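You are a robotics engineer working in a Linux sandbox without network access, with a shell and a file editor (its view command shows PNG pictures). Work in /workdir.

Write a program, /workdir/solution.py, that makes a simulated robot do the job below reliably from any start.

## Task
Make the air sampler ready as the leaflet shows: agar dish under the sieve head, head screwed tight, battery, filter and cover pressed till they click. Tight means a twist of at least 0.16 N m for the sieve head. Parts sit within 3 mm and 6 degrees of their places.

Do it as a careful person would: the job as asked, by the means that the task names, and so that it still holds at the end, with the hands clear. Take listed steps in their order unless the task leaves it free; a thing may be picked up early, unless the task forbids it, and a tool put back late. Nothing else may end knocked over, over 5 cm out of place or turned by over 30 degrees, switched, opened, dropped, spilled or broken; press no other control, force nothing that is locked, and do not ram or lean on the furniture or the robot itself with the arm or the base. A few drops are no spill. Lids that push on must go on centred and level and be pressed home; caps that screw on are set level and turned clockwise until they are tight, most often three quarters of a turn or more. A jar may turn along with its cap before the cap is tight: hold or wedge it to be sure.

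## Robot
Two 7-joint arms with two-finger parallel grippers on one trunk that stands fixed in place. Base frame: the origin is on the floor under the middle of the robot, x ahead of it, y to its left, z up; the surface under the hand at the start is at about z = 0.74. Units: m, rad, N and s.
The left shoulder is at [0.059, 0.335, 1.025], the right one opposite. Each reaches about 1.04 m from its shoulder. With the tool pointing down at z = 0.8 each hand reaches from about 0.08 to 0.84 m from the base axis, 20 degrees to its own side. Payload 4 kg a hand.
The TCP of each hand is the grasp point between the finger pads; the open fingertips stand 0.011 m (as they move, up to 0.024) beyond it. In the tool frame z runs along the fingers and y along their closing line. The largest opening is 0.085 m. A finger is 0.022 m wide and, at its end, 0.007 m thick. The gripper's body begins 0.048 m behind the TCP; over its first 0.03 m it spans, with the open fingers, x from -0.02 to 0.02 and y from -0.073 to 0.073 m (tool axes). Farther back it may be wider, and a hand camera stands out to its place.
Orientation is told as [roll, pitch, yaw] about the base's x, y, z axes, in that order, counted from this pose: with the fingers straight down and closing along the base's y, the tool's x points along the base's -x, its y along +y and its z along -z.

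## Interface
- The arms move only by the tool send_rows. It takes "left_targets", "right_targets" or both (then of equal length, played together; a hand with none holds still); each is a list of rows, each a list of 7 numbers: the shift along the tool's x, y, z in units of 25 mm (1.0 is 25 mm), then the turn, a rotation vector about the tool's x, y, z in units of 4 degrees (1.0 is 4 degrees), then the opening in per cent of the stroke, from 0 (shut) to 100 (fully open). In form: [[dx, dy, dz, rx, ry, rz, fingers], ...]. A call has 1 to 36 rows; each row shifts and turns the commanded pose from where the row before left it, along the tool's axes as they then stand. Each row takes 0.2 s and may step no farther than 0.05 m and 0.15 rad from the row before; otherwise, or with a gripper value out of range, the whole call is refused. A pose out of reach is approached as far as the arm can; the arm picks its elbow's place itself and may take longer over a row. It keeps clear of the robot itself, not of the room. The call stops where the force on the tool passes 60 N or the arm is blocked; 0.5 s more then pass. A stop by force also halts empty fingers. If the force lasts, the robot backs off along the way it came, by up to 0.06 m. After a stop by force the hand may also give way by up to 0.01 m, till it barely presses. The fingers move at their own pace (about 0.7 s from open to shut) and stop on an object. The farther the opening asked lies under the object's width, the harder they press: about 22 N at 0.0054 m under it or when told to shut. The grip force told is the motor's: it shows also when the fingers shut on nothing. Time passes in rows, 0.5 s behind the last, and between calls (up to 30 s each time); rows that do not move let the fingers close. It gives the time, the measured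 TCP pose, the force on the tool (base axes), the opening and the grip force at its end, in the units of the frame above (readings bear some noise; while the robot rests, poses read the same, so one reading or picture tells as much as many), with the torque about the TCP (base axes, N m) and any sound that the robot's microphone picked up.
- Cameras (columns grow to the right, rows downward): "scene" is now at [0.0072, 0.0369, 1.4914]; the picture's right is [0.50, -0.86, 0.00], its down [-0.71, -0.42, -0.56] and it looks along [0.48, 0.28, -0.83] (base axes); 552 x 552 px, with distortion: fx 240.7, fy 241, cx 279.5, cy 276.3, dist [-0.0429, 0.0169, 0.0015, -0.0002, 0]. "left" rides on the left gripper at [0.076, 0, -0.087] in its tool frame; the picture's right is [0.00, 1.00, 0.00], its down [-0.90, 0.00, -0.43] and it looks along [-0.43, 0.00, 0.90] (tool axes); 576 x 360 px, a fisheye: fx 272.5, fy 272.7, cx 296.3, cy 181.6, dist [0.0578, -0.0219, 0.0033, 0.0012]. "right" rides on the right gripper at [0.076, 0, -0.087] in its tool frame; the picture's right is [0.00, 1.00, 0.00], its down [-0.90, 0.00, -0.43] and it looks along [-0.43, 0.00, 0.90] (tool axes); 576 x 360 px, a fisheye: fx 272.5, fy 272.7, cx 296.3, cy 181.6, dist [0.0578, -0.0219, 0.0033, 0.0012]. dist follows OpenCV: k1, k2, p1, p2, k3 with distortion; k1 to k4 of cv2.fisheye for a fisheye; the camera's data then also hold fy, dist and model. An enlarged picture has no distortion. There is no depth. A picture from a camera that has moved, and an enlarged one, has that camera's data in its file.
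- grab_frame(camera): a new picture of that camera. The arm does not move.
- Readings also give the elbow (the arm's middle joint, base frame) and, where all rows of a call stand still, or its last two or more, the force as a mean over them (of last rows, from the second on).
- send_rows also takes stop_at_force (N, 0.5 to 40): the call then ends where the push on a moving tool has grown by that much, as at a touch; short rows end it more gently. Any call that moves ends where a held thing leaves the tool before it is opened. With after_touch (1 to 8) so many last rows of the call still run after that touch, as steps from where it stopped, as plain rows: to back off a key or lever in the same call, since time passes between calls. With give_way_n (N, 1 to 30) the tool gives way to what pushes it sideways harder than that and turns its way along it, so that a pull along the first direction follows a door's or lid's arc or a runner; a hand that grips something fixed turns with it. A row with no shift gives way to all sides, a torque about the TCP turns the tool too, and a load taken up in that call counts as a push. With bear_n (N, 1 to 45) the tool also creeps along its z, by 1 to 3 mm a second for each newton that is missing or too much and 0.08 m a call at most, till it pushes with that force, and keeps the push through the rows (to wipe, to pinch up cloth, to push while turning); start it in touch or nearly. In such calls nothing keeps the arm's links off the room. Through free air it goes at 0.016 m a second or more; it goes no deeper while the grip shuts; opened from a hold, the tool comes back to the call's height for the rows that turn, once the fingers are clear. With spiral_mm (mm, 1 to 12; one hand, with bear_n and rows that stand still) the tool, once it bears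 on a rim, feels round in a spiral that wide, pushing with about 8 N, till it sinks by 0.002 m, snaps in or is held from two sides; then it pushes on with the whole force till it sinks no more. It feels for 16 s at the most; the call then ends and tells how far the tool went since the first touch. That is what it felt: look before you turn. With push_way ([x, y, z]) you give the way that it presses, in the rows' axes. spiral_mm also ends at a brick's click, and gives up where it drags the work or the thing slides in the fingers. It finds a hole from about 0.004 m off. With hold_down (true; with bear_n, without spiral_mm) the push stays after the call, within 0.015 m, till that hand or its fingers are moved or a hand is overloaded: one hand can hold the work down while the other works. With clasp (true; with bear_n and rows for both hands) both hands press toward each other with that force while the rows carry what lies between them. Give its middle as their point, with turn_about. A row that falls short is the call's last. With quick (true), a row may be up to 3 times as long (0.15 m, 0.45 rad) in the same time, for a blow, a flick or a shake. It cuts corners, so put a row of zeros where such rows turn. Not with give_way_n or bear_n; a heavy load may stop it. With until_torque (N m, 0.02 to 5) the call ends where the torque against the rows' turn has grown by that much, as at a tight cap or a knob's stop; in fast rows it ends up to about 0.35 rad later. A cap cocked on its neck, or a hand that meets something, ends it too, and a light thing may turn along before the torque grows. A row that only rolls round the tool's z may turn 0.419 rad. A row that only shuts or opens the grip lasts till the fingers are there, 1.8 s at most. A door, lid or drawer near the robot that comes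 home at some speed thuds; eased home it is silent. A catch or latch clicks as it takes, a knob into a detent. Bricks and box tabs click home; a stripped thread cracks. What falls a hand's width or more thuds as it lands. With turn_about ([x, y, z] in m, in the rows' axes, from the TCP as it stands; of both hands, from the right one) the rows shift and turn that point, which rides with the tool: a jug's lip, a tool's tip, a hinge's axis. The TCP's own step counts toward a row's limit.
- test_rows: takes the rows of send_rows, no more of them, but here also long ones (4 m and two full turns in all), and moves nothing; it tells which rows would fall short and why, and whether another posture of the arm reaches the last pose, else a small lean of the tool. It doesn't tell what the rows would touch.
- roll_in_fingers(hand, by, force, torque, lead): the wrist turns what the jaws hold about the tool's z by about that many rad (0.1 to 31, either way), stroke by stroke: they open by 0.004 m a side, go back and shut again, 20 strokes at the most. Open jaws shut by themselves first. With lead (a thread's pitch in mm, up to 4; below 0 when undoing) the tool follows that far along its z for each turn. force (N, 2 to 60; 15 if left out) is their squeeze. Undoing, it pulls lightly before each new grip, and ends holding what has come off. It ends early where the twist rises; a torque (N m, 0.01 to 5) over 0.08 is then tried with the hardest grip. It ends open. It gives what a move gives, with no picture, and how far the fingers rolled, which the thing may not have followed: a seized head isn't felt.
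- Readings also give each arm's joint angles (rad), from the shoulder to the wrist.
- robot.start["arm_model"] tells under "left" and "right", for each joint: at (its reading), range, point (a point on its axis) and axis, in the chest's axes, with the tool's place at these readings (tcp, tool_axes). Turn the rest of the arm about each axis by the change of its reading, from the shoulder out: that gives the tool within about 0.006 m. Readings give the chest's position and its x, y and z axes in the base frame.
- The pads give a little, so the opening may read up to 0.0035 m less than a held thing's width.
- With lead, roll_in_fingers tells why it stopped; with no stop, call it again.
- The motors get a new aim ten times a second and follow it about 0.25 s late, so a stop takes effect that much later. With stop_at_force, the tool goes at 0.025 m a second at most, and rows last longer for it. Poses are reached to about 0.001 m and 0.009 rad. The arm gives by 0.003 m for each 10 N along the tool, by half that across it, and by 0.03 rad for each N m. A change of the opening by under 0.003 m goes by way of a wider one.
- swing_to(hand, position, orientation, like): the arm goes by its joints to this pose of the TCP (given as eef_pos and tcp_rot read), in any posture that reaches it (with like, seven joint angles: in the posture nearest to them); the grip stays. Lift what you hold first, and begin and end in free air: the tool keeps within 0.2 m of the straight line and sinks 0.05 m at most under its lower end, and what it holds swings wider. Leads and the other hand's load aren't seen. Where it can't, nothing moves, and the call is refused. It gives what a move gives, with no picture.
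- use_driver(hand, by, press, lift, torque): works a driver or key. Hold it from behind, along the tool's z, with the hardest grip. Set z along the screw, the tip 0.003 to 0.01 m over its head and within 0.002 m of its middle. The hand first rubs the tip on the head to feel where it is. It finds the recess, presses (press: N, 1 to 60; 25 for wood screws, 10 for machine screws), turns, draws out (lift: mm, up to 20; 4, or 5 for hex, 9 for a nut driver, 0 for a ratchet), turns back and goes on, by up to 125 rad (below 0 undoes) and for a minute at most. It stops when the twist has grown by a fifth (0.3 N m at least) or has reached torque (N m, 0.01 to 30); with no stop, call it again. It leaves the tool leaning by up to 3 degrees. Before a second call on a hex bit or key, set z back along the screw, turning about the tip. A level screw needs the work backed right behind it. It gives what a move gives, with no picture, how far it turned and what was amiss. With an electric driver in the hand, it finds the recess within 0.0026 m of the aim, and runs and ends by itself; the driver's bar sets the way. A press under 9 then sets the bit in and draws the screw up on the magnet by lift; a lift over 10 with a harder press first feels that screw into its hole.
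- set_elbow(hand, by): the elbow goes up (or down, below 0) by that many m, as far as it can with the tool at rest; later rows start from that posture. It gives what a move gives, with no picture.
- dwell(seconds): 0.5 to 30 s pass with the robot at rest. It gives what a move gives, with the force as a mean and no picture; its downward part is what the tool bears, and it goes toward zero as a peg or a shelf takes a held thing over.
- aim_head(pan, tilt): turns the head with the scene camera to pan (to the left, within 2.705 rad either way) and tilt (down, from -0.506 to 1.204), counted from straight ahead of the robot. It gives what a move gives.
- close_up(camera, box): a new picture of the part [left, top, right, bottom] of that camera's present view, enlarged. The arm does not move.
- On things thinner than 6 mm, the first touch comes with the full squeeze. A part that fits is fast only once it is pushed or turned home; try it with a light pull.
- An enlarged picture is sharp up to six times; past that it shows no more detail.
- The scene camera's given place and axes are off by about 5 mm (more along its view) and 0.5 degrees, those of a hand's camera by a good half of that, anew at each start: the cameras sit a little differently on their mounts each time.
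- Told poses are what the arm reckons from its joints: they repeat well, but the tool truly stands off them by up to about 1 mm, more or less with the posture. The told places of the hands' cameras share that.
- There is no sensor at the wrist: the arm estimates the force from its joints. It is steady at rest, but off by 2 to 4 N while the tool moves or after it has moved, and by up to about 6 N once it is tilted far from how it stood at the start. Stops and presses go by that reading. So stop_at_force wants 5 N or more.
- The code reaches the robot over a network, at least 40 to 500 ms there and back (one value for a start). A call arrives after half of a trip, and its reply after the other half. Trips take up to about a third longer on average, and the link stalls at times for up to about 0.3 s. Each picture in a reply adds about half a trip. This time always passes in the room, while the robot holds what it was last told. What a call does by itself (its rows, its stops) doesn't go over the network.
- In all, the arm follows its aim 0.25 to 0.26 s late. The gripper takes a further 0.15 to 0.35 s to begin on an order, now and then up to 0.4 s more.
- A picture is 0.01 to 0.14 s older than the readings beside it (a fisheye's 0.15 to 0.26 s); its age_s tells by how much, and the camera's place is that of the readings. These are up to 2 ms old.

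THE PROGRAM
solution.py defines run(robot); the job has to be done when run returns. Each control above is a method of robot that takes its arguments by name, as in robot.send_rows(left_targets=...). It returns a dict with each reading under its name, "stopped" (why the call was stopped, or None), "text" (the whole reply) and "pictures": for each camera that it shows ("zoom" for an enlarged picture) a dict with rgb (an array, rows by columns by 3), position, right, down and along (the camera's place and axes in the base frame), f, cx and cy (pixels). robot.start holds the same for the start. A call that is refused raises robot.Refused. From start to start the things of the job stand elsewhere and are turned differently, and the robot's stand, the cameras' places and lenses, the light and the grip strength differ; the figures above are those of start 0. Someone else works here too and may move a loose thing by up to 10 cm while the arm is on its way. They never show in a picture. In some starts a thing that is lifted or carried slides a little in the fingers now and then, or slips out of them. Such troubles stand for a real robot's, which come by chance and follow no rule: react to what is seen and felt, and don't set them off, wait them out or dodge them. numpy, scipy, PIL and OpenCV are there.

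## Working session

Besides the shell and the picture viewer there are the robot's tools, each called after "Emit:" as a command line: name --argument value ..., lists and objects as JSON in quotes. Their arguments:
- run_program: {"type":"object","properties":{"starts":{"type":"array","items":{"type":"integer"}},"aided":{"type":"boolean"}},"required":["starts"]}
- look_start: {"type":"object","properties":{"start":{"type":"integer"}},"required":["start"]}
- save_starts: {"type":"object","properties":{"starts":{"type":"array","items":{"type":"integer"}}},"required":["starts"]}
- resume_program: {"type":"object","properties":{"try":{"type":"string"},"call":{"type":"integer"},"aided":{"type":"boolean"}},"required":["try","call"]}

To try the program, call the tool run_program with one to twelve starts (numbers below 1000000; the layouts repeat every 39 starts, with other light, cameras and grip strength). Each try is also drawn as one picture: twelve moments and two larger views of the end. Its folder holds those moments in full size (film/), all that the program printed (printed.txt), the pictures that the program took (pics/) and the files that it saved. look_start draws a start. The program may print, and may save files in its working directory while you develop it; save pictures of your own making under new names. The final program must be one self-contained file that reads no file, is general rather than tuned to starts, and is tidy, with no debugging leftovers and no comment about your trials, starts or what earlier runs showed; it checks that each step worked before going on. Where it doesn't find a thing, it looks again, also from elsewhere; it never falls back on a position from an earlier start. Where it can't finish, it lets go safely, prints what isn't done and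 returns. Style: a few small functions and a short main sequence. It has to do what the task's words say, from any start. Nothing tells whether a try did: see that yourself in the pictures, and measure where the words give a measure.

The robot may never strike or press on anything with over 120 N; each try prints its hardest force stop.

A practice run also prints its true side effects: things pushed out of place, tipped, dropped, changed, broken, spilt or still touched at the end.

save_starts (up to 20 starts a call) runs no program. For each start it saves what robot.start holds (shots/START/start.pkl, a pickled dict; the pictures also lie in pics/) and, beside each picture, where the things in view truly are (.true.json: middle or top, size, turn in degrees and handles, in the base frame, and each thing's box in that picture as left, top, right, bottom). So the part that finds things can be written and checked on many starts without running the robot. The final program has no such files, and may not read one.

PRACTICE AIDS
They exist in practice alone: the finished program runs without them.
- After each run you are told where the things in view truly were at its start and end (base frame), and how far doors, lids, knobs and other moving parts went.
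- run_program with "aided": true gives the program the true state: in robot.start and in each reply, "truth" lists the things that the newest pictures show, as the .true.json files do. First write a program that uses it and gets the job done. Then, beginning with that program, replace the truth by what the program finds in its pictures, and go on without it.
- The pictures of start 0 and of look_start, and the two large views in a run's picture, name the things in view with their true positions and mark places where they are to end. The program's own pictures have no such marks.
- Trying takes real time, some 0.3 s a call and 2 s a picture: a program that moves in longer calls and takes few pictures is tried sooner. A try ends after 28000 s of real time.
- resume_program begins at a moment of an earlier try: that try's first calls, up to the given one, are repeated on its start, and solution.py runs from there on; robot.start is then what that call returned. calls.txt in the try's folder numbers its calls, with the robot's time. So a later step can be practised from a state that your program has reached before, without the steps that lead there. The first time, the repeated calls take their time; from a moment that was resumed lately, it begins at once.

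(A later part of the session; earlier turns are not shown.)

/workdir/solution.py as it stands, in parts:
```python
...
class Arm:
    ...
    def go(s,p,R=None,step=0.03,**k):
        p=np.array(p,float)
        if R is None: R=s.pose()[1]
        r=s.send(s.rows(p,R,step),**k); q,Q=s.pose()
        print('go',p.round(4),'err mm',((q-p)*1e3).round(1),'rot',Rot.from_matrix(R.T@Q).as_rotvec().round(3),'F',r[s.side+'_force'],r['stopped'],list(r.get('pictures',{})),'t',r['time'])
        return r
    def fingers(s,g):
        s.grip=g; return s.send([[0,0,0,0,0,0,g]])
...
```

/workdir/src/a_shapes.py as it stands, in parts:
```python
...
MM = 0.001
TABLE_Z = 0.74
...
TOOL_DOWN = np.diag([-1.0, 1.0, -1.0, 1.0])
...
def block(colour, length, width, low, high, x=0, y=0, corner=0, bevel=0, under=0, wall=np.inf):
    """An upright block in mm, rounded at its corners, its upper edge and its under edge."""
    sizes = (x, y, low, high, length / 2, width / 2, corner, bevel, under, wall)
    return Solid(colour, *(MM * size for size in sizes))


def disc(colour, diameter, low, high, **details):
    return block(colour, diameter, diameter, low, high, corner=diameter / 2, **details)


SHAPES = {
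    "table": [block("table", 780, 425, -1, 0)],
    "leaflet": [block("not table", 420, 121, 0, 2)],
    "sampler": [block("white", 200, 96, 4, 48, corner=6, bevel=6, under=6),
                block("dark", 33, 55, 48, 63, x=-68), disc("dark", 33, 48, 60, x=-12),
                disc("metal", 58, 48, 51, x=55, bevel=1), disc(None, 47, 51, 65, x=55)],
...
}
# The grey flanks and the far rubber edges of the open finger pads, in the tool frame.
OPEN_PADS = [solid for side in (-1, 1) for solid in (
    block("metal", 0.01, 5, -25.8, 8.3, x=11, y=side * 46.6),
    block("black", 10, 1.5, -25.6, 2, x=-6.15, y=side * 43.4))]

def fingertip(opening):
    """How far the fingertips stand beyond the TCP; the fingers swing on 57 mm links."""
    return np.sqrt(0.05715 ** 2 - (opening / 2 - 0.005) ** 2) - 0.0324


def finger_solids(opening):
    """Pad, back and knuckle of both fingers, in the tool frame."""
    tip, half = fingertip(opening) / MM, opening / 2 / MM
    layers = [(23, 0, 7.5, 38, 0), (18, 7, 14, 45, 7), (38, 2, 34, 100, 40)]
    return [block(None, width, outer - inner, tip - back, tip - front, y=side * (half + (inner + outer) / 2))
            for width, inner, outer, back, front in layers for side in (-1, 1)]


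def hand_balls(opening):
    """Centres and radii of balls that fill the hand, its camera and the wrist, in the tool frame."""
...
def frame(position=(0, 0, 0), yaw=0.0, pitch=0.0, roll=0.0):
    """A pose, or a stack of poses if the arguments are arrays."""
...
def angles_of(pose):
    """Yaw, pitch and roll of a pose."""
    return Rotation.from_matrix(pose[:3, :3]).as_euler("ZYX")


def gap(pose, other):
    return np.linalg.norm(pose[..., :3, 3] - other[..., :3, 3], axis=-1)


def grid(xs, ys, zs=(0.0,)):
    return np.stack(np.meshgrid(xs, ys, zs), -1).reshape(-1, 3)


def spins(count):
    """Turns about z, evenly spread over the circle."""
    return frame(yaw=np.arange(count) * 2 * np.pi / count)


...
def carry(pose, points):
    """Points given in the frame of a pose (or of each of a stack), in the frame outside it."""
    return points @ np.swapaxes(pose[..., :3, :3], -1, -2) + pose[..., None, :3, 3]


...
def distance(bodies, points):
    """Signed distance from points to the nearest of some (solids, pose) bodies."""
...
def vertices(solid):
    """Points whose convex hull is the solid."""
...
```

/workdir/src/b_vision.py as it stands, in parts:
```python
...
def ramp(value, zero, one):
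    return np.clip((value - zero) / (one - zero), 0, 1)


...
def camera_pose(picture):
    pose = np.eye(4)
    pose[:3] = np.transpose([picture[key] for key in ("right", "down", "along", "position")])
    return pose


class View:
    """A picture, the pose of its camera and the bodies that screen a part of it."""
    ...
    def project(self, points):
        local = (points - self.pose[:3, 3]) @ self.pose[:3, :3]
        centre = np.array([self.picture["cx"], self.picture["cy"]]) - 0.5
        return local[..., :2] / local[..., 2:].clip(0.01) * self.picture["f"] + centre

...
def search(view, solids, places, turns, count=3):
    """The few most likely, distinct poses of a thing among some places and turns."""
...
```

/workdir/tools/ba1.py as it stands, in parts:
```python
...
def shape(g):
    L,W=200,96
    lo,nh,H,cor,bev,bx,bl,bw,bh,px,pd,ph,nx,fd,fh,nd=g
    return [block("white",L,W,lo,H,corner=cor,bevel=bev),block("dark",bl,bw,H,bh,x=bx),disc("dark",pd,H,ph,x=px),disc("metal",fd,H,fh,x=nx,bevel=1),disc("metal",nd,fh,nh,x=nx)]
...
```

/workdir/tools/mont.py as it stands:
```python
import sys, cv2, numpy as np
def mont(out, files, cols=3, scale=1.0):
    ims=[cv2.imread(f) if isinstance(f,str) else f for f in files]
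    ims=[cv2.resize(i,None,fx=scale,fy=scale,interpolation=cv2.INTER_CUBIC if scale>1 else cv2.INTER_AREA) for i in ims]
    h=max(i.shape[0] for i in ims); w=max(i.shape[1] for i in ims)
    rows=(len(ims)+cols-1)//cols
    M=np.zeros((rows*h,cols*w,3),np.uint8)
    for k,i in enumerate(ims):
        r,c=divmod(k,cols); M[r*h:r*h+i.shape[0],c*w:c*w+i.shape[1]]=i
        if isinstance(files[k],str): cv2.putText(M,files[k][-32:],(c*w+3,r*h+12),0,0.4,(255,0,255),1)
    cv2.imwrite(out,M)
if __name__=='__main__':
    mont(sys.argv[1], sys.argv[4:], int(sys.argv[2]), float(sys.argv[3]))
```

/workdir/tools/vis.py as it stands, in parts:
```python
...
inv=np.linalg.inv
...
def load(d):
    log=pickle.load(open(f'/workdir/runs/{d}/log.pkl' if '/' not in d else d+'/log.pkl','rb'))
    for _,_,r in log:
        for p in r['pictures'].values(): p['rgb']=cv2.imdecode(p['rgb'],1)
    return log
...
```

View /workdir/tmp/a.png

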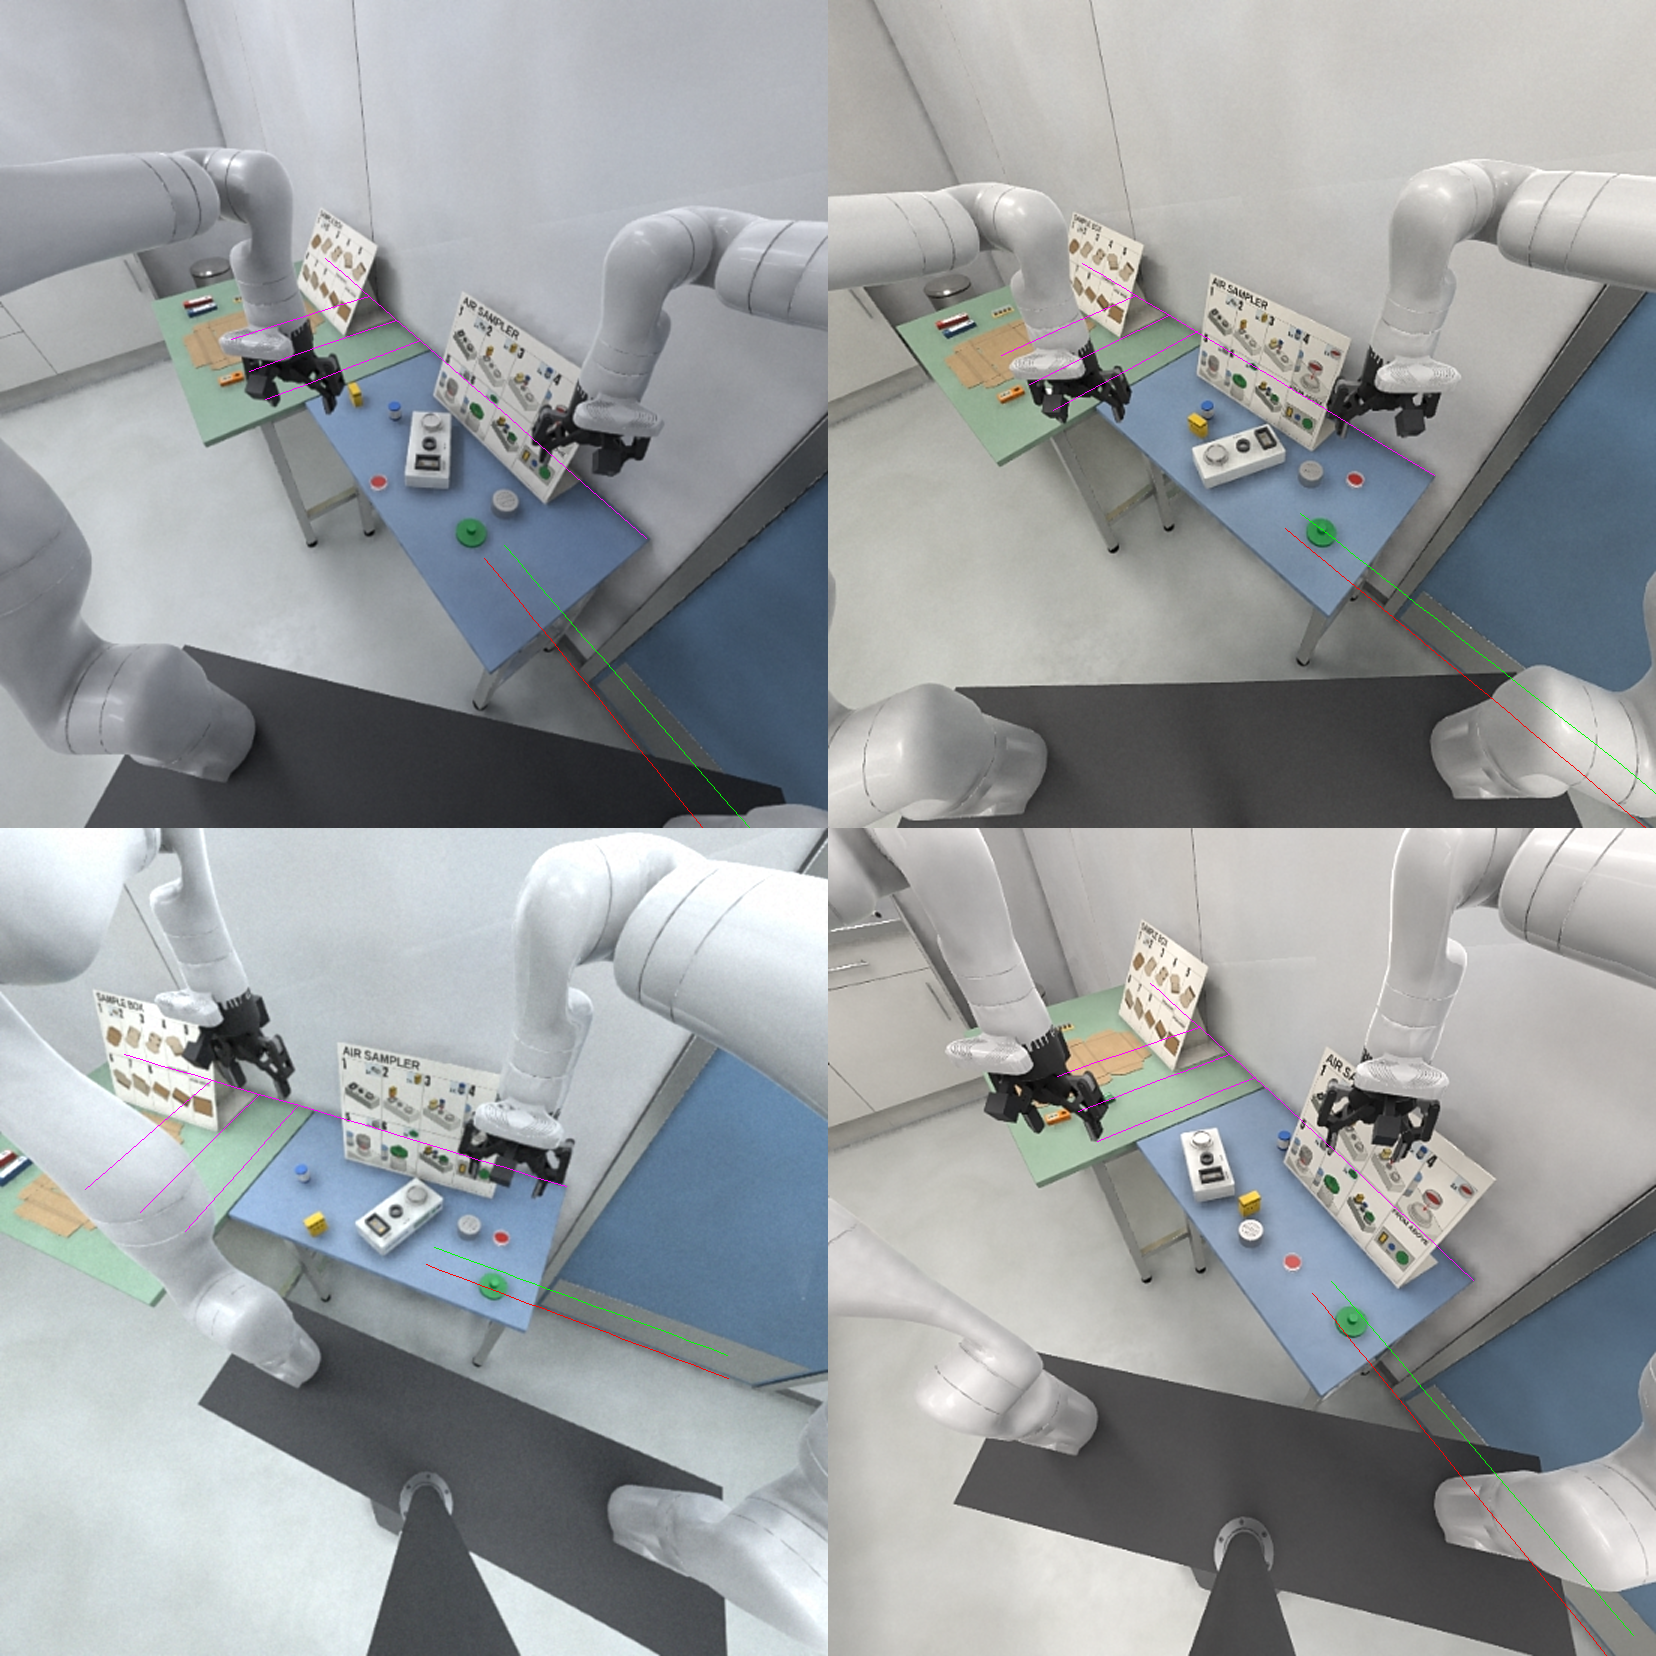

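```bash
cd /workdir && python3 - <<'E'
import re
s=open('src/a_shapes.py').read()
s=s.replace('''# The grey flanks and''','''# What the hands keep away from, with a margin: in the table's, the leaflet board's and the base frame.
ROOM = [block(None, 3000, 900, -50, 0), block(None, 4000, 400, 0, 1500, y=395),
        block(None, 1000, 900, 0, 60, x=-1020), block(None, 1000, 400, 0, 320, x=-1060, y=240)]
BOARD = [block(None, 440, 30, -20, 330, y=5)]
TRUNK = [block(None, 270, 920, 840, 910), disc(None, 150, 900, 1600),
         disc(None, 140, 900, 1400, x=60, y=330), disc(None, 140, 900, 1400, x=60, y=-330)]
IDLE_HAND = [block(None, 175, 160, -400, 20, x=25, corner=50)]
# The grey flanks and''')
s=s.replace('''def fingertip(opening):''','''# In the sampler's frame: a part's place along it, and the height of its foot at the mouth and when
# seated. Over the part's foot: the fingertips and the middle of the hold. Its widths to the fingers.
Part = namedtuple("Part", "x mouth seat tips hold widths")
PARTS = {name: Part(*(MM * np.array(size) for size in sizes)) for name, sizes in {
    "battery": (-68, 63, 48, 21, 38, (44, 22)),
    "filter": (-12, 60, 49, 22, 37, (32,)),
    "dish": (55, 65, 60, 7.5, 13, (38,)),
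    "head": (55, 65, 61, 15, 25, (54,)),
    "cover": (55, 84, 77, 13, 22, (18,)),
}.items()}
CLICKING = ("battery", "filter", "cover")


def fingertip(opening):''')
open('src/a_shapes.py','w').write(s)
E
cat > src/c_arm.py <<'E'


# --------------------------------------------------------------------------------------- arms

class Trouble(Exception):
    """A step did not come out as it should."""


STROKE = 0.085
WIDE, NEAR = (180, 0), (125, 25)    # parts of a hand camera's view: half size and drop, in pixels


class Arm:
    """One arm with its gripper and camera."""

    def __init__(self, robot, side):
        self.robot, self.side, self.reply = robot, side, robot.start
        model = robot.start["arm_model"][side]
        points = np.array(model["point"] + [model["tcp"]]) + robot.start["chest position"]
        self.shoulder = np.r_[points[0, :2], points[1, 2]]
        self.links = np.linalg.norm(np.diff(points[1::2], axis=0), axis=1)
        self.sense = -np.sign(model["axis"][0][2])
        self.mount = inv(self.pose) @ camera_pose(robot.start["pictures"][side])
        self.home = self.pose
        self.jaws = STROKE
        self.load = None        # the name of the held part
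        self.grip = None        # its pose in the tool frame
        self.heard = ""

    def read(self, name):
        return np.array(self.reply[f"{self.side}_{name}"])

    @property
    def pose(self):
        return frame(self.read("eef_pos"), *self.read("tcp_rot")[::-1]) @ TOOL_DOWN

    def to_polar(self, pose):
        """Radius and bearing from the shoulder, height, wrist turn, pitch and roll of a tool pose."""
        x, y = pose[:2, 3] - self.shoulder[:2]
        yaw, pitch, roll = angles_of(pose @ TOOL_DOWN)
        bearing = np.arctan2(y, x)
        return np.array([np.hypot(x, y), bearing, pose[2, 3], (yaw - bearing) % (2 * np.pi) - np.pi, pitch, roll])

    def from_polar(self, polar):
        radius, bearing, height, turn, pitch, roll = np.transpose(polar)
        places = [self.shoulder[0] + radius * np.cos(bearing), self.shoulder[1] + radius * np.sin(bearing), height]
        return frame(np.transpose(places), turn + bearing + np.pi, pitch, roll) @ TOOL_DOWN

    def sweep(self, stops):
        """Poses a row apart that lead through some polar poses."""
        polar = []
        for start, end in zip(stops, stops[1:]):
            out, around, up, turn, pitch, roll = end - start
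            length = np.linalg.norm([out, around * max(start[0], end[0]), up])
            count = int(max(length / 0.035, (abs(turn + around) + abs(pitch) + abs(roll)) / 0.14)) + 1
            polar.append(np.linspace(start, end, count + 1)[1:])
        return self.from_polar(np.vstack(polar))

    def joints_for(self, poses):
        """Joint angles that reach the poses with the elbow up."""
        upper, fore, hand = self.links
        x, y, z = np.moveaxis(poses[..., :3, 3] - hand * poses[..., :3, 2] - self.shoulder, -1, 0)
        bearing = np.arctan2(y, x)
        elbow = np.arccos(np.clip((x * x + y * y + z * z - upper ** 2 - fore ** 2) / (2 * upper * fore), -1, 1))
        lift = np.arctan2(np.hypot(x, y), z) - np.arctan2(fore * np.sin(elbow), upper + fore * np.cos(elbow))
        wrist = inv(frame(yaw=bearing, pitch=lift + elbow)) @ poses
        twist = np.arctan2(wrist[..., 1, 2], wrist[..., 0, 2])
        bend = np.arccos(wrist[..., 2, 2].clip(-1, 1))
        roll = np.arctan2(-wrist[..., 2, 1], wrist[..., 2, 0])
        return np.stack([-self.sense * bearing, lift, 0 * lift, elbow, self.sense * twist, bend,
                         self.sense * roll], -1)

    def strain(self, poses):
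        """0 for a comfortable posture, 1 or more for one too near the ends of the joints."""
        elbow, twist, bend, roll = np.moveaxis(np.abs(self.joints_for(poses))[..., 3:], -1, 0)
        return np.max([(1.0 - elbow) / 0.55, (elbow - 2.25) / 0.2, (twist - 1.2) / 1.2, (bend - 1.75) / 0.2,
                       (0.45 - bend) / 0.3, (roll - 1.9) / 0.7], axis=0).clip(0)

    def take_in(self, reply):
        self.reply = reply
        self.heard += " " + str(reply.get("heard", ""))

    def follow(self, poses, **options):
        """Sends the tool through the poses, a row each. Gives why it stopped, if it did."""
        steps = inv(np.array([self.pose, *poses[:-1]])) @ poses
        turns = Rotation.from_matrix(steps[:, :3, :3]).as_rotvec(degrees=True)
        rows = np.c_[steps[:, :3, 3] / 0.025, turns / 4, np.full(len(steps), 100 * self.jaws / STROKE)].tolist()
        for first in range(0, len(rows), 36):
            self.take_in(self.robot.send_rows(**{f"{self.side}_targets": rows[first:first + 36]}, **options))
            if "out of reach" in self.reply["text"]:
                raise Trouble(f"the {self.side} arm fell short of its aim")
            if self.reply["stopped"]:
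                return self.reply["stopped"]
        return None

    def run_through(self, poses):
        stopped = self.follow(poses)
        if stopped:
            raise Trouble(stopped)

    def move(self, goal):
        """A straight move through free air."""
        self.run_through(line(self.pose, goal, 0.025))

    def feel(self, goal, force, step=0.005):
        """A slow straight move that ends early at a push. Gives whether it did."""
        return bool(self.follow(line(self.pose, goal, step), stop_at_force=force))

    def swing(self, goal):
        self.take_in(self.robot.swing_to(hand=self.side, position=goal[:3, 3].tolist(),
                                         orientation=angles_of(goal @ TOOL_DOWN)[::-1].tolist(),
                                         like=self.joints_for(goal).tolist()))
        if self.reply["stopped"]:
            raise Trouble(self.reply["stopped"])

    def set_jaws(self, opening):
        self.jaws = np.clip(opening, 0, STROKE)
        self.follow([self.pose])

    def look(self, part_of_view):
        half, drop = part_of_view
        lens = self.robot.start["pictures"][self.side]
        column, row = round(lens["cx"]), lens["rgb"].shape[0] // 2 + drop
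        box = [column - half, row - half, column + half, row + half]
        picture = self.robot.close_up(camera=self.side, box=box)["pictures"]["zoom"]
        return View(picture, self.pose @ self.mount, [(finger_solids(self.read("opening")), self.pose)])

    def calibrate(self):
        """Finds how the camera truly sits on the hand, from the open finger pads in its picture."""
        view = self.look(NEAR)
        view.screens = []
        slack = np.array([0.003] * 3 + [0.006] * 3)
        pose, support = max((fit(view, OPEN_PADS, self.pose @ frame(offset), slack)
                             for offset in grid(*[[-0.003, 0, 0.003]] * 3)), key=lambda result: result[1])
        note("calibrate", self.side, support, inv(self.pose) @ pose)
        if support < 0.45:
            raise Trouble(f"the {self.side} camera does not show the finger pads clearly")
        self.mount = inv(pose) @ view.pose


def line(start, goal, step):
    """Poses a row apart on the straight way from start to goal."""
    turn = Rotation.from_matrix((inv(start) @ goal)[:3, :3]).as_rotvec()
    count = int(max(gap(start, goal) / step, np.linalg.norm(turn) / 0.14)) + 1
    share = np.linspace(0, 1, count + 1)[1:, None]
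    poses = frame(start[:3, 3] + share * (goal - start)[:3, 3])
    poses[:, :3, :3] = start[:3, :3] @ Rotation.from_rotvec(share * turn).as_matrix()
    return poses
E
cat > src/d_bench.py <<'E'


# -------------------------------------------------------------------------------------- bench

TRAVEL_Z = TABLE_Z + 0.125      # the height of a carried part's foot
ON_TABLE = np.array([0.01, 0.01, 0.001, 0.003, 0.003, 0.15])


class Bench:
    """The arms, and where things stood when they were last seen."""

    def __init__(self, robot):
        self.robot = robot
        self.arms = [Arm(robot, "left"), Arm(robot, "right")]
        self.loose = {}         # poses in the base frame
        self.fitted = {}        # poses in the sampler's frame

    def things(self, but=None):
        """The sampler and the parts as (solids, pose) bodies."""
        poses = {**self.loose, **{name: self.loose["sampler"] @ seat for name, seat in self.fitted.items()},
                 **{arm.load: arm.pose @ arm.grip for arm in self.arms if arm.load}}
        return [(SHAPES[name], pose) for name, pose in poses.items() if name not in (but, "table", "leaflet")]

    def board(self):
        if "leaflet" not in self.loose:
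            return []
        return [(BOARD, self.loose["leaflet"] @ frame((0, -0.06, 0), roll=np.radians(-22)))]

    def cost(self, arm, poses, opening, but=None):
        """How awkward each pose is for a hand; infinite where it can't go."""
        centres, radii = hand_balls(opening)
        points, strain = carry(poses, centres), arm.strain(poses)
        total = np.where(strain < 1, strain ** 2, np.inf)
        idle = [(IDLE_HAND, other.home) for other in self.arms if other is not arm]
        for body in [(ROOM, self.loose["table"]), (TRUNK, frame())] + idle + self.board() + self.things(but):
            room = (distance([body], points) - radii).min(-1)
            total += np.where(room > 0, 2 * ramp(room, 0.015, 0) ** 2, np.inf)
        return total

    def travel(self, arm, goal):
        """Takes a hand to a pose above the things by the shortest clear way, turning where there is room."""
        start, end = arm.to_polar(arm.pose), arm.to_polar(goal)
        bearings = [start[1], end[1], (start[1] + end[1]) / 2, -0.5 * arm.sense]
        routes = [arm.sweep([start, end])] + [
            arm.sweep([start, np.r_[via, start[3:]], np.r_[via, end[3:]], end])
            for via in grid(np.arange(0.28, 0.7, 0.08), bearings, [max(start[2], end[2])])]
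        costs = [self.cost(arm, route, arm.read("opening"), arm.load)[:-1].sum() + len(route) for route in routes]
        note("travel", arm.side, np.argmin(costs), min(costs), end)
        if np.isinf(min(costs)):
            raise Trouble(f"the {arm.side} hand has no clear way")
        arm.run_through(routes[np.argmin(costs)])

    def draw_back(self, arm):
        """Pulls an arm in, sets its elbow up and parks it as far to its side as the room allows."""
        polar = arm.to_polar(arm.pose)
        arm.move(arm.from_polar([0.3, polar[1], 1.0, polar[3], 0, 0]))
        turn = -1.5 * arm.sense * np.sign(arm.read("joint angles")[6])
        arm.swing(arm.from_polar([0.3, polar[1], 1.0, turn, 0, 0]))
        note("swung", arm.read("joint angles"), arm.joints_for(arm.pose))
        arc = arm.sweep(np.array([[0.26, arm.sense * bearing, 1.0, turn, 0, 0] for bearing in (-0.6, 1.5)]))
        clear = np.cumprod(distance([(ROOM, self.loose["table"])], arc[:, :3, 3]) > 0.14)
        arm.home = arc[max(clear.sum() - 1, 0)]
        self.park(arm)

    def park(self, arm):
        if gap(arm.pose, arm.home) > 0.02:
            self.travel(arm, arm.home)

    def find_table(self, view):
        """Looks for the table round the spot that the head camera looks at."""
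        spot = view.pose[:3, 3] + view.pose[:3, 2] * (TABLE_Z - view.pose[2, 3]) / view.pose[2, 2]
        for score, guess in search(view, SHAPES["table"], spot + grid(*[np.arange(-0.36, 0.37, 0.02)] * 2), spins(72)[36:], 1):
            pose, support = fit(view, SHAPES["table"], guess, 3 * ON_TABLE * [1, 1, 0.01, 0.01, 0.01, 0.2])
            note("table", score, support, pose)
            self.loose["table"] = pose

    def overview(self):
        """An enlarged picture of the table from the head camera."""
        view = View(self.robot.start["pictures"]["scene"])
        pixels = view.project(carry(self.loose["table"], vertices(SHAPES["table"][0])))
        middle, half = (pixels.min(0) + pixels.max(0)) / 2, np.ptp(pixels, axis=0).max() / 2 + 5
        box = np.r_[middle - half, middle + half].round().astype(int).tolist()
        return View(self.robot.close_up(camera="scene", box=box)["pictures"]["zoom"])
E
cat > tools/dev_log.py <<'E'


import pickle as _pk, time as _time
np.set_printoptions(precision=2,suppress=True,linewidth=200)
_NAMES={'air sampler':'sampler','agar dish':'dish','battery pack':'battery','exhaust filter':'filter','sieve head':'head','dust cover':'cover','leaflet':'leaflet'}
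_spy=None
def _fmt(a):
    if isinstance(a,np.ndarray) and a.shape==(4,4):
        b=a@TOOL_DOWN if a[2,2]<-.5 else a
        return '<'+' '.join('%.1f'%x for x in a[:3,3]*1e3)+' | '+' '.join('%.1f'%x for x in np.degrees(angles_of(b)))+'>'
    if isinstance(a,(float,np.floating)): return '%.4g'%a
    return str(a)
def note(*a): print('[%d %.0f]'%((_spy.n,_spy.last['time']) if _spy else (0,0)),*map(_fmt,a))
class _Spy:
    def __init__(s,robot): s._r=robot; s.start=robot.start; s.Refused=robot.Refused; s.log=[('start',{},s._slim(robot.start))]; s.n=0; s.truth={}; s.last=robot.start
    def _slim(s,r): return {k:v for k,v in r.items() if k!='text'}
    def __getattr__(s,name):
        f=getattr(s._r,name)
        def call(**k):
            s.n+=1
            try: r=f(**k)
            except Exception as e:
                s.log.append((name,k,{'refused':str(e)})); raise
            s.log.append((name,k,s._slim(r)))
            if 'time' in r: s.last=r
            if r.get('stopped') or r.get('heard'): note('   ..',name,{a:b for a,b in k.items() if 'targets' not in a},str(r.get('stopped'))[:110],r.get('heard'),r.get('left_force'),r.get('right_force'))
            return r
        return call
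    def save(s):
        for _,_,r in s.log:
            r['pictures']={c:dict(p,rgb=cv2.imencode('.png',p['rgb'])[1]) for c,p in r.get('pictures',{}).items()}
        _pk.dump(s.log,open('log.pkl','wb'))
_bench=None
_binit=Bench.__init__
def _bi(self,robot):
    global _bench
    _bench=self; _binit(self,robot)
Bench.__init__=_bi
_vinit=View.__init__
def _vi(self,picture,*a,**k):
    _vinit(self,picture,*a,**k)
    if _spy and _bench and _spy.log[-1][0]=='close_up':
        _spy.log[-1][2]['state']=dict(loose=dict(_bench.loose),fitted=dict(_bench.fitted),arms=[dict(mount=x.mount,load=x.load,grip=x.grip,home=x.home,jaws=x.jaws,reply={k:v for k,v in x.reply.items() if k.startswith(x.side)}) for x in _bench.arms])
View.__init__=_vi
_run=run
def run(robot):
    global _spy
    _spy=_Spy(robot); t0=_time.process_time()
    try: _run(_spy)
    finally: note('cpu',_time.process_time()-t0); _spy.save()
E
cat > tmp/exp.py <<'E'

def run(robot):
    bench=Bench(robot)
    bench.find_table(View(robot.start["pictures"]["scene"]))
    for arm in bench.arms: bench.draw_back(arm)
    bench.overview()
    robot.grab_frame(camera='scene')
    for arm in bench.arms:
        try: arm.calibrate()
        except Trouble as e: print(e)
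E
cat src/[a-d]_*.py tmp/exp.py tools/dev_log.py > solution.py
cd tools && python3 - <<'E'
from vis import *
class R: start=pickle.load(open('/workdir/shots/0/start.pkl','rb'))
for side in('left','right'):
    a=Arm(R,side); print(a.read('joint angles'),a.to_polar(a.pose),a.joints_for(a.pose),a.joints_for(a.from_polar([.3,0,1,1.5,0,0])))
E
```

```text
[-0.27  0.42  0.55  1.28 -0.22  1.5  -2.35] [0.48 0.61 1.07 2.53 0.   0.  ] [-0.61  0.4   0.    1.27  0.    1.48 -2.53] [-0.    0.04  0.    1.98  0.    1.12 -1.5 ]
[ 0.81  0.39 -0.02  1.43  0.01  1.32  2.31] [ 0.47  0.82  1.03  2.32 -0.    0.  ] [0.83 0.39 0.   1.43 0.   1.32 2.32] [ 0.    0.04  0.    1.98 -0.    1.12  1.5 ]
```

Emit:
run_program --starts '[1,6,8,9,10,11,13,19,4,14]' --aided true

```text
start 1: the program ran to its end; ended at 20 s after 10 calls; force stops 0; side effects: none; picture: runs/008_start1/film.png
truly, at the start (base frame, m): air sampler middle [0.364, 0.406, 0.772], turned -69.0 degrees; agar dish middle [0.226, 0.614, 0.747], turned -118.0 degrees; battery pack middle [0.391, 0.601, 0.765], turned -9.0 degrees; exhaust filter middle [0.474, 0.642, 0.764], turned 86.0 degrees; sieve head middle [0.426, 0.218, 0.756], turned 77.0 degrees; dust cover middle [0.295, 0.236, 0.753], turned -110.0 degrees; leaflet middle [0.566, 0.392, 0.887], turned -91.0 degrees
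truly, at the end (base frame, m): air sampler middle [0.364, 0.406, 0.772], turned -69.0 degrees; agar dish middle [0.226, 0.614, 0.747], turned -118.0 degrees; battery pack middle [0.391, 0.601, 0.765], turned -9.0 degrees; exhaust filter middle [0.474, 0.642, 0.764], turned 86.0 degrees; sieve head middle [0.426, 0.218, 0.756], turned 77.0 degrees; dust cover middle [0.295, 0.236, 0.753], turned -110.0 degrees; tin middle [0.128, 0.93, 0.748], turned -90.0 degrees
[0 0] table 0.6984 0.6335 <423.8 418.1 740.0 | -90.1 0.0 -0.0>
[2 6] swung [-0.57  0.04  0.07  1.98 -0.    1.12 -1.5 ] [-0.63  0.04  0.    1.98  0.    1.12 -1.5 ]
[2 6] travel left 0 8 [0.26 1.5  1.   1.5  0.   0.  ]
[5 13] swung [0.84 0.04 0.02 1.98 0.   1.13 1.5 ] [0.82 0.04 0.   1.97 0.   1.13 1.5 ]
[5 13] travel right 0 20 [ 0.26 -1.5   1.    1.5   0.    0.  ]
[9 18] calibrate left 0.6818 <0.1 1.8 -3.2 | -0.0 -0.1 0.1>
[10 18] calibrate right 0.6481 <5.8 1.2 1.1 | -0.0 -0.0 0.2>
[10 18] cpu 2.501

start 6: the program ran to its end; ended at 24 s after 10 calls; force stops 0; side effects: none; picture: runs/008_start6/film.png
truly, at the start (base frame, m): air sampler middle [0.641, -0.113, 0.772], turned -131.0 degrees; agar dish middle [0.546, -0.049, 0.747], turned 11.0 degrees; battery pack middle [0.603, 0.036, 0.765], turned 72.0 degrees; exhaust filter middle [0.696, 0.165, 0.764], turned 156.0 degrees; sieve head middle [0.531, -0.342, 0.756], turned -49.0 degrees; dust cover middle [0.386, -0.263, 0.753], turned -37.0 degrees; leaflet middle [0.759, -0.179, 0.887], turned -135.0 degrees
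truly, at the end (base frame, m): air sampler middle [0.641, -0.113, 0.772], turned -131.0 degrees; agar dish middle [0.546, -0.049, 0.747], turned 11.0 degrees; battery pack middle [0.603, 0.036, 0.765], turned 72.0 degrees; exhaust filter middle [0.696, 0.165, 0.764], turned 156.0 degrees; sieve head middle [0.531, -0.342, 0.756], turned -49.0 degrees; dust cover middle [0.386, -0.263, 0.753], turned -37.0 degrees
[0 0] table 0.6891 0.6614 <640.5 -60.8 740.0 | -135.2 -0.0 -0.0>
[2 6] swung [ 0.41  0.04 -0.1   1.98  0.01  1.12  1.5 ] [0.5  0.04 0.   1.98 0.   1.12 1.5 ]
[2 6] travel left 0 18 [ 0.26  1.5   1.   -1.5   0.    0.  ]
[5 18] swung [ 0.02  0.04  0.05  1.98 -0.    1.12 -1.49] [-0.02  0.04  0.    1.98 -0.    1.12 -1.5 ]
[5 18] travel right 0 13 [ 0.26 -1.5   1.   -1.5   0.    0.  ]
[9 22] calibrate left 0.6289 <2.7 0.9 -2.3 | -0.1 0.1 0.0>
[10 22] calibrate right 0.6772 <0.8 4.7 -5.1 | -0.2 -0.1 0.1>
[10 22] cpu 2.571

start 8: the program ran to its end; ended at 24 s after 10 calls; force stops 0; side effects: none; picture: runs/008_start8/film.png
truly, at the start (base frame, m): air sampler middle [0.634, -0.049, 0.772], turned -167.0 degrees; agar dish middle [0.48, -0.015, 0.747], turned 140.0 degrees; battery pack middle [0.577, 0.096, 0.765], turned 102.0 degrees; exhaust filter middle [0.791, 0.065, 0.764], turned 25.0 degrees; sieve head middle [0.547, -0.232, 0.756], turned 38.0 degrees; dust cover middle [0.381, -0.264, 0.753], turned -108.0 degrees; leaflet middle [0.759, -0.179, 0.887], turned -135.0 degrees
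truly, at the end (base frame, m): air sampler middle [0.634, -0.049, 0.772], turned -167.0 degrees; agar dish middle [0.48, -0.015, 0.747], turned 140.0 degrees; battery pack middle [0.577, 0.096, 0.765], turned 102.0 degrees; exhaust filter middle [0.791, 0.065, 0.764], turned 25.0 degrees; sieve head middle [0.547, -0.232, 0.756], turned 38.0 degrees; dust cover middle [0.381, -0.264, 0.753], turned -108.0 degrees
[0 0] table 0.7678 0.6033 <648.8 -69.7 740.0 | -135.3 -0.0 -0.0>
[2 7] swung [ 0.29  0.04 -0.05  1.98  0.    1.12  1.51] [ 0.35  0.04  0.    1.98 -0.    1.13  1.5 ]
[2 7] travel left 0 16 [ 0.26  1.5   1.   -1.5   0.    0.  ]
[5 17] swung [ 0.15  0.04 -0.15  1.97  0.01  1.13  1.49] [0.3  0.04 0.   1.98 0.   1.13 1.5 ]
[5 17] travel right 0 16 [ 0.26 -1.5   1.    1.5   0.    0.  ]
[9 21] calibrate left 0.5426 <2.3 -1.4 -3.0 | -0.0 -0.0 -0.0>
[10 21] calibrate right 0.6667 <1.1 -3.5 3.0 | -0.1 0.1 0.1>
[10 21] cpu 2.596

start 9: the program ran to its end; ended at 20 s after 10 calls; force stops 0; side effects: none; picture: runs/008_start9/film.png
truly, at the start (base frame, m): air sampler middle [0.66, 0.126, 0.772], turned 7.0 degrees; agar dish middle [0.553, 0.222, 0.747], turned -87.0 degrees; battery pack middle [0.805, 0.355, 0.765], turned 128.0 degrees; exhaust filter middle [0.761, 0.235, 0.764], turned 180.0 degrees; sieve head middle [0.544, -0.057, 0.756], turned 154.0 degrees; dust cover middle [0.47, 0.005, 0.753], turned -22.0 degrees; leaflet middle [0.759, -0.038, 0.887], turned -135.0 degrees
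truly, at the end (base frame, m): air sampler middle [0.66, 0.126, 0.772], turned 7.0 degrees; agar dish middle [0.553, 0.222, 0.747], turned -87.0 degrees; battery pack middle [0.805, 0.355, 0.765], turned 128.0 degrees; exhaust filter middle [0.761, 0.235, 0.764], turned 180.0 degrees; sieve head middle [0.544, -0.057, 0.756], turned 154.0 degrees; dust cover middle [0.47, 0.005, 0.753], turned -22.0 degrees
[0 0] table 0.7638 0.6744 <656.4 72.6 740.0 | -134.9 0.0 0.0>
[2 7] swung [-0.01  0.04 -0.1   1.98  0.01  1.12  1.5 ] [0.09 0.04 0.   1.98 0.   1.12 1.5 ]
[2 7] travel left 0 14 [ 0.26  1.5   1.   -1.5   0.    0.  ]
[5 17] swung [ 0.45  0.04 -0.02  1.98 -0.    1.13  1.51] [ 0.48  0.04  0.    1.98 -0.    1.13  1.51]
[5 17] travel right 0 4 [0.26 0.08 1.   1.5  0.   0.  ]
[9 18] calibrate left 0.6754 <-3.0 -0.8 3.7 | 0.0 0.1 -0.1>
[10 18] calibrate right 0.6675 <1.9 -1.4 -0.4 | -0.1 0.0 -0.1>
[10 18] cpu 2.451

start 10: the program ran to its end; ended at 23 s after 10 calls; force stops 0; side effects: none; picture: runs/008_start10/film.png
truly, at the start (base frame, m): air sampler middle [0.679, 0.244, 0.772], turned 26.0 degrees; agar dish middle [0.451, -0.002, 0.747], turned 136.0 degrees; battery pack middle [0.574, 0.116, 0.765], turned 41.0 degrees; exhaust filter middle [0.794, 0.068, 0.764], turned 119.0 degrees; sieve head middle [0.501, 0.098, 0.756], turned -129.0 degrees; dust cover middle [0.342, -0.135, 0.753], turned -102.0 degrees; leaflet middle [0.629, -0.127, 0.887], turned -137.0 degrees
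truly, at the end (base frame, m): air sampler middle [0.679, 0.244, 0.772], turned 26.0 degrees; agar dish middle [0.451, -0.002, 0.747], turned 136.0 degrees; battery pack middle [0.574, 0.116, 0.765], turned 41.0 degrees; exhaust filter middle [0.794, 0.068, 0.764], turned 119.0 degrees; sieve head middle [0.501, 0.098, 0.756], turned -129.0 degrees; dust cover middle [0.342, -0.135, 0.753], turned -102.0 degrees; leaflet middle [0.629, -0.127, 0.887], turned -137.0 degrees
[0 0] table 0.7072 0.756 <617.3 40.0 740.0 | -135.6 -0.0 0.0>
[2 8] swung [ 0.11  0.04  0.2   1.98 -0.01  1.13  1.51] [-0.08  0.04  0.    1.98  0.    1.13  1.5 ]
[2 8] travel left 0 13 [ 0.26  1.5   1.   -1.5   0.    0.  ]
[5 18] swung [ 0.54  0.04 -0.04  1.98 -0.    1.12  1.51] [ 0.58  0.04  0.    1.98 -0.    1.13  1.5 ]
[5 18] travel right 0 5 [0.26 0.08 1.   1.5  0.   0.  ]
[9 20] calibrate left 0.6714 <-4.7 -2.4 3.3 | 0.1 0.0 -0.2>
[10 20] calibrate right 0.6683 <0.5 -1.1 3.8 | 0.0 0.0 -0.2>
[10 20] cpu 2.595

start 11: the program ran to its end; ended at 21 s after 10 calls; force stops 0; side effects: none; picture: runs/008_start11/film.png
truly, at the start (base frame, m): air sampler middle [0.404, 0.378, 0.772], turned -69.0 degrees; agar dish middle [0.238, 0.179, 0.747], turned -61.0 degrees; battery pack middle [0.325, 0.561, 0.765], turned 125.0 degrees; exhaust filter middle [0.325, 0.678, 0.764], turned -51.0 degrees; sieve head middle [0.375, 0.212, 0.756], turned -45.0 degrees; dust cover middle [0.267, 0.08, 0.753], turned 70.0 degrees; leaflet middle [0.564, 0.36, 0.887], turned -90.0 degrees
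truly, at the end (base frame, m): air sampler middle [0.404, 0.378, 0.772], turned -69.0 degrees; agar dish middle [0.238, 0.179, 0.747], turned -61.0 degrees; battery pack middle [0.325, 0.561, 0.765], turned 125.0 degrees; exhaust filter middle [0.325, 0.678, 0.764], turned -51.0 degrees; sieve head middle [0.375, 0.212, 0.756], turned -45.0 degrees; dust cover middle [0.267, 0.08, 0.753], turned 70.0 degrees; tin middle [0.128, 0.88, 0.748], turned -90.0 degrees
[0 0] table 0.6788 0.4974 <411.0 362.4 740.0 | -89.8 0.0 0.0>
[2 6] swung [-0.48  0.04  0.05  1.98 -0.    1.13 -1.49] [-0.53  0.04  0.    1.98 -0.    1.13 -1.5 ]
[2 6] travel left 0 9 [0.26 1.5  1.   1.5  0.   0.  ]
[5 14] swung [ 0.82  0.04 -0.05  1.98  0.    1.13  1.5 ] [ 0.87  0.04  0.    1.98 -0.    1.13  1.5 ]
[5 14] travel right 0 21 [ 0.26 -1.5   1.    1.5   0.    0.  ]
[9 19] calibrate left 0.6667 <1.9 -3.4 -4.9 | -0.1 -0.1 0.2>
[10 19] calibrate right 0.6714 <-3.1 2.9 -1.6 | -0.1 0.0 -0.1>
[10 19] cpu 2.523

start 13: the program ran to its end; ended at 21 s after 10 calls; force stops 0; side effects: none; picture: runs/008_start13/film.png
truly, at the start (base frame, m): air sampler middle [0.694, 0.104, 0.772], turned -144.0 degrees; agar dish middle [0.354, 0.001, 0.747], turned -2.0 degrees; battery pack middle [0.606, 0.169, 0.765], turned -118.0 degrees; exhaust filter middle [0.658, 0.21, 0.764], turned -42.0 degrees; sieve head middle [0.507, 0.021, 0.756], turned -144.0 degrees; dust cover middle [0.452, -0.068, 0.753], turned -13.0 degrees; leaflet middle [0.724, -0.073, 0.887], turned -135.0 degrees
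truly, at the end (base frame, m): air sampler middle [0.694, 0.104, 0.772], turned -144.0 degrees; agar dish middle [0.354, 0.001, 0.747], turned -2.0 degrees; battery pack middle [0.606, 0.169, 0.765], turned -118.0 degrees; exhaust filter middle [0.658, 0.21, 0.764], turned -42.0 degrees; sieve head middle [0.507, 0.021, 0.756], turned -144.0 degrees; dust cover middle [0.452, -0.068, 0.753], turned -13.0 degrees
[0 0] table 0.7726 0.6471 <619.4 27.7 740.0 | -135.7 -0.0 0.0>
[2 7] swung [ 0.07  0.04 -0.08  1.98  0.01  1.12  1.5 ] [0.16 0.04 0.   1.98 0.   1.12 1.5 ]
[2 7] travel left 0 15 [ 0.26  1.5   1.   -1.5   0.    0.  ]
[5 17] swung [ 0.4   0.04 -0.15  1.98  0.01  1.12  1.49] [0.55 0.04 0.   1.98 0.01 1.12 1.49]
[5 17] travel right 0 5 [0.26 0.08 1.   1.5  0.   0.  ]
[9 19] calibrate left 0.6659 <-1.5 0.2 0.2 | 0.1 -0.1 -0.0>
[10 19] calibrate right 0.6593 <2.6 -1.0 4.9 | 0.1 0.0 -0.1>
[10 19] cpu 2.492

start 19: the program ran to its end; ended at 22 s after 10 calls; force stops 0; side effects: none; picture: runs/008_start19/film.png
truly, at the start (base frame, m): air sampler middle [0.755, 0.242, 0.772], turned 139.0 degrees; agar dish middle [0.445, -0.074, 0.747], turned 69.0 degrees; battery pack middle [0.57, 0.011, 0.765], turned 96.0 degrees; exhaust filter middle [0.704, 0.107, 0.764], turned 120.0 degrees; sieve head middle [0.66, 0.163, 0.756], turned -124.0 degrees; dust cover middle [0.336, -0.033, 0.753], turned 62.0 degrees; leaflet middle [0.709, -0.088, 0.887], turned -134.0 degrees
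truly, at the end (base frame, m): air sampler middle [0.755, 0.242, 0.772], turned 139.0 degrees; agar dish middle [0.445, -0.074, 0.747], turned 69.0 degrees; battery pack middle [0.57, 0.011, 0.765], turned 96.0 degrees; exhaust filter middle [0.704, 0.107, 0.764], turned 120.0 degrees; sieve head middle [0.66, 0.163, 0.756], turned -124.0 degrees; dust cover middle [0.336, -0.033, 0.753], turned 62.0 degrees
[0 0] table 0.7718 0.7083 <616.6 31.5 740.0 | -135.7 -0.0 0.0>
[2 8] swung [-0.13  0.04 -0.14  1.97  0.    1.13  1.5 ] [ 0.    0.04  0.    1.98 -0.    1.13  1.51]
[2 8] travel left 0 13 [ 0.26  1.5   1.   -1.5   0.    0.  ]
[5 17] swung [ 0.63  0.05 -0.12  1.97  0.01  1.13  1.49] [0.75 0.04 0.   1.98 0.   1.13 1.5 ]
[5 17] travel right 0 6 [0.26 0.08 1.   1.5  0.   0.  ]
[9 19] calibrate left 0.6341 <2.1 1.0 -5.5 | -0.2 -0.1 0.1>
[10 19] calibrate right 0.6492 <0.0 -1.3 1.5 | 0.0 -0.0 -0.0>
[10 19] cpu 2.539

start 4: the program ran to its end; ended at 23 s after 10 calls; force stops 0; side effects: none; picture: runs/008_start4/film.png
truly, at the start (base frame, m): air sampler middle [0.617, -0.002, 0.772], turned 112.0 degrees; agar dish middle [0.553, -0.269, 0.747], turned 81.0 degrees; battery pack middle [0.711, 0.099, 0.765], turned 138.0 degrees; exhaust filter middle [0.763, 0.077, 0.764], turned -80.0 degrees; sieve head middle [0.564, -0.166, 0.756], turned 31.0 degrees; dust cover middle [0.425, -0.172, 0.753], turned -14.0 degrees
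truly, at the end (base frame, m): air sampler middle [0.617, -0.002, 0.772], turned 112.0 degrees; agar dish middle [0.553, -0.269, 0.747], turned 81.0 degrees; battery pack middle [0.711, 0.099, 0.765], turned 138.0 degrees; exhaust filter middle [0.763, 0.077, 0.764], turned -80.0 degrees; sieve head middle [0.564, -0.166, 0.756], turned 31.0 degrees; dust cover middle [0.425, -0.172, 0.753], turned -14.0 degrees
[0 0] table 0.6869 0.7035 <697.1 -27.9 740.0 | -135.5 0.0 -0.0>
[2 7] swung [ 0.08  0.04 -0.13  1.97  0.01  1.13  1.5 ] [0.21 0.04 0.   1.98 0.   1.12 1.5 ]
[2 7] travel left 0 15 [ 0.26  1.5   1.   -1.5   0.    0.  ]
[5 17] swung [ 0.13  0.05 -0.22  1.97  0.01  1.12  1.49] [ 0.35  0.04  0.    1.98 -0.    1.12  1.5 ]
[5 17] travel right 0 16 [ 0.26 -1.5   1.    1.5   0.    0.  ]
[9 21] calibrate left 0.6533 <-0.9 1.6 -3.9 | -0.0 -0.0 0.1>
[10 21] calibrate right 0.6455 <-2.5 1.4 -1.2 | -0.1 -0.1 0.1>
[10 21] cpu 2.492

start 14: the program ran to its end; ended at 21 s after 10 calls; force stops 0; side effects: none; picture: runs/008_start14/film.png
truly, at the start (base frame, m): air sampler middle [0.319, 0.406, 0.772], turned -91.0 degrees; agar dish middle [0.3, 0.1, 0.747], turned 77.0 degrees; battery pack middle [0.276, 0.579, 0.765], turned 173.0 degrees; exhaust filter middle [0.462, 0.636, 0.764], turned -136.0 degrees; sieve head middle [0.341, 0.229, 0.756], turned -57.0 degrees; dust cover middle [0.433, 0.088, 0.753], turned -111.0 degrees; leaflet middle [0.553, 0.323, 0.887], turned -90.0 degrees
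truly, at the end (base frame, m): air sampler middle [0.319, 0.406, 0.772], turned -91.0 degrees; agar dish middle [0.3, 0.1, 0.747], turned 77.0 degrees; battery pack middle [0.276, 0.579, 0.765], turned 173.0 degrees; exhaust filter middle [0.462, 0.636, 0.764], turned -136.0 degrees; sieve head middle [0.341, 0.229, 0.756], turned -57.0 degrees; dust cover middle [0.433, 0.088, 0.753], turned -111.0 degrees; tin middle [0.128, 0.83, 0.748], turned -90.0 degrees; logger middle [0.058, 0.905, 0.748], turned -6.0 degrees; desiccant middle [0.198, 0.9, 0.748], turned 7.0 degrees
[0 0] table 0.7746 0.5514 <398.8 316.8 740.0 | -90.8 -0.0 -0.0>
[2 6] swung [-0.53  0.04  0.11  1.98 -0.01  1.12 -1.49] [-0.63  0.04  0.    1.98 -0.    1.12 -1.5 ]
[2 6] travel left 0 8 [0.26 1.5  1.   1.5  0.   0.  ]
[5 14] swung [ 0.81  0.04 -0.04  1.97  0.    1.13  1.5 ] [0.85 0.04 0.   1.98 0.   1.13 1.5 ]
[5 14] travel right 0 21 [ 0.26 -1.5   1.    1.5   0.    0.  ]
[9 19] calibrate left 0.6831 <-1.7 -0.1 -2.0 | 0.1 -0.1 0.1>
[10 19] calibrate right 0.6626 <1.2 -2.4 1.8 | 0.0 -0.1 0.1>
[10 19] cpu 2.526
```

```bash
cd /workdir && ls runs/008_start1/pics | head -20; python3 tools/mont.py tmp/a.png 3 1 $(for i in 1 6 8 9 10 11 13 19 4; do echo runs/008_start$i/pics/001_zoom.png; done)
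```

```text
000_left.json
000_left.png
000_right.json
000_right.png
000_scene.json
000_scene.png
009_zoom.json
009_zoom.png
010_scene.json
010_scene.png
011_zoom.json
011_zoom.png
012_zoom.json
012_zoom.png[ WARN:0@0.009] global loadsave.cpp:275 findDecoder imread_('runs/008_start1/pics/001_zoom.png'): can't open/read file: check file path/integrity
[ WARN:0@0.009] global loadsave.cpp:275 findDecoder imread_('runs/008_start6/pics/001_zoom.png'): can't open/read file: check file path/integrity
[ WARN:0@0.009] global loadsave.cpp:275 findDecoder imread_('runs/008_start8/pics/001_zoom.png'): can't open/read file: check file path/integrity
[ WARN:0@0.009] global loadsave.cpp:275 findDecoder imread_('runs/008_start9/pics/001_zoom.png'): can't open/read file: check file path/integrity
[ WARN:0@0.010] global loadsave.cpp:275 findDecoder imread_('runs/008_start10/pics/001_zoom.png'): can't open/read file: check file path/integrity
[ WARN:0@0.010] global loadsave.cpp:275 findDecoder imread_('runs/008_start11/pics/001_zoom.png'): can't open/read file: check file path/integrity
[ WARN:0@0.010] global loadsave.cpp:275 findDecoder imread_('runs/008_start13/pics/001_zoom.png'): can't open/read file: check file path/integrity
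[ WARN:0@0.010] global loadsave.cpp:275 findDecoder imread_('runs/008_start19/pics/001_zoom.png'): can't open/read file: check file path/integrity
[ WARN:0@0.010] global loadsave.cpp:275 findDecoder imread_('runs/008_start4/pics/001_zoom.png'): can't open/read file: check file path/integrity
Traceback (most recent call last):
  File "/workdir/tools/mont.py", line 13, in <module>
    mont(sys.argv[1], sys.argv[4:], int(sys.argv[2]), float(sys.argv[3]))
    ~~~~^^^^^^^^^^^^^^^^^^^^^^^^^^^^^^^^^^^^^^^^^^^^^^^^^^^^^^^^^^^^^^^^^
  File "/workdir/tools/mont.py", line 4, in mont
    ims=[cv2.resize(i,None,fx=scale,fy=scale,interpolation=cv2.INTER_CUBIC if scale>1 else cv2.INTER_AREA) for i in ims]
         ~~~~~~~~~~^^^^^^^^^^^^^^^^^^^^^^^^^^^^^^^^^^^^^^^^^^^^^^^^^^^^^^^^^^^^^^^^^^^^^^^^^^^^^^^^^^^^^^^
cv2.error: OpenCV(4.12.0) /io/opencv/modules/imgproc/src/resize.cpp:4208: error: (-215:Assertion failed) !ssize.empty() in function 'resize'
```

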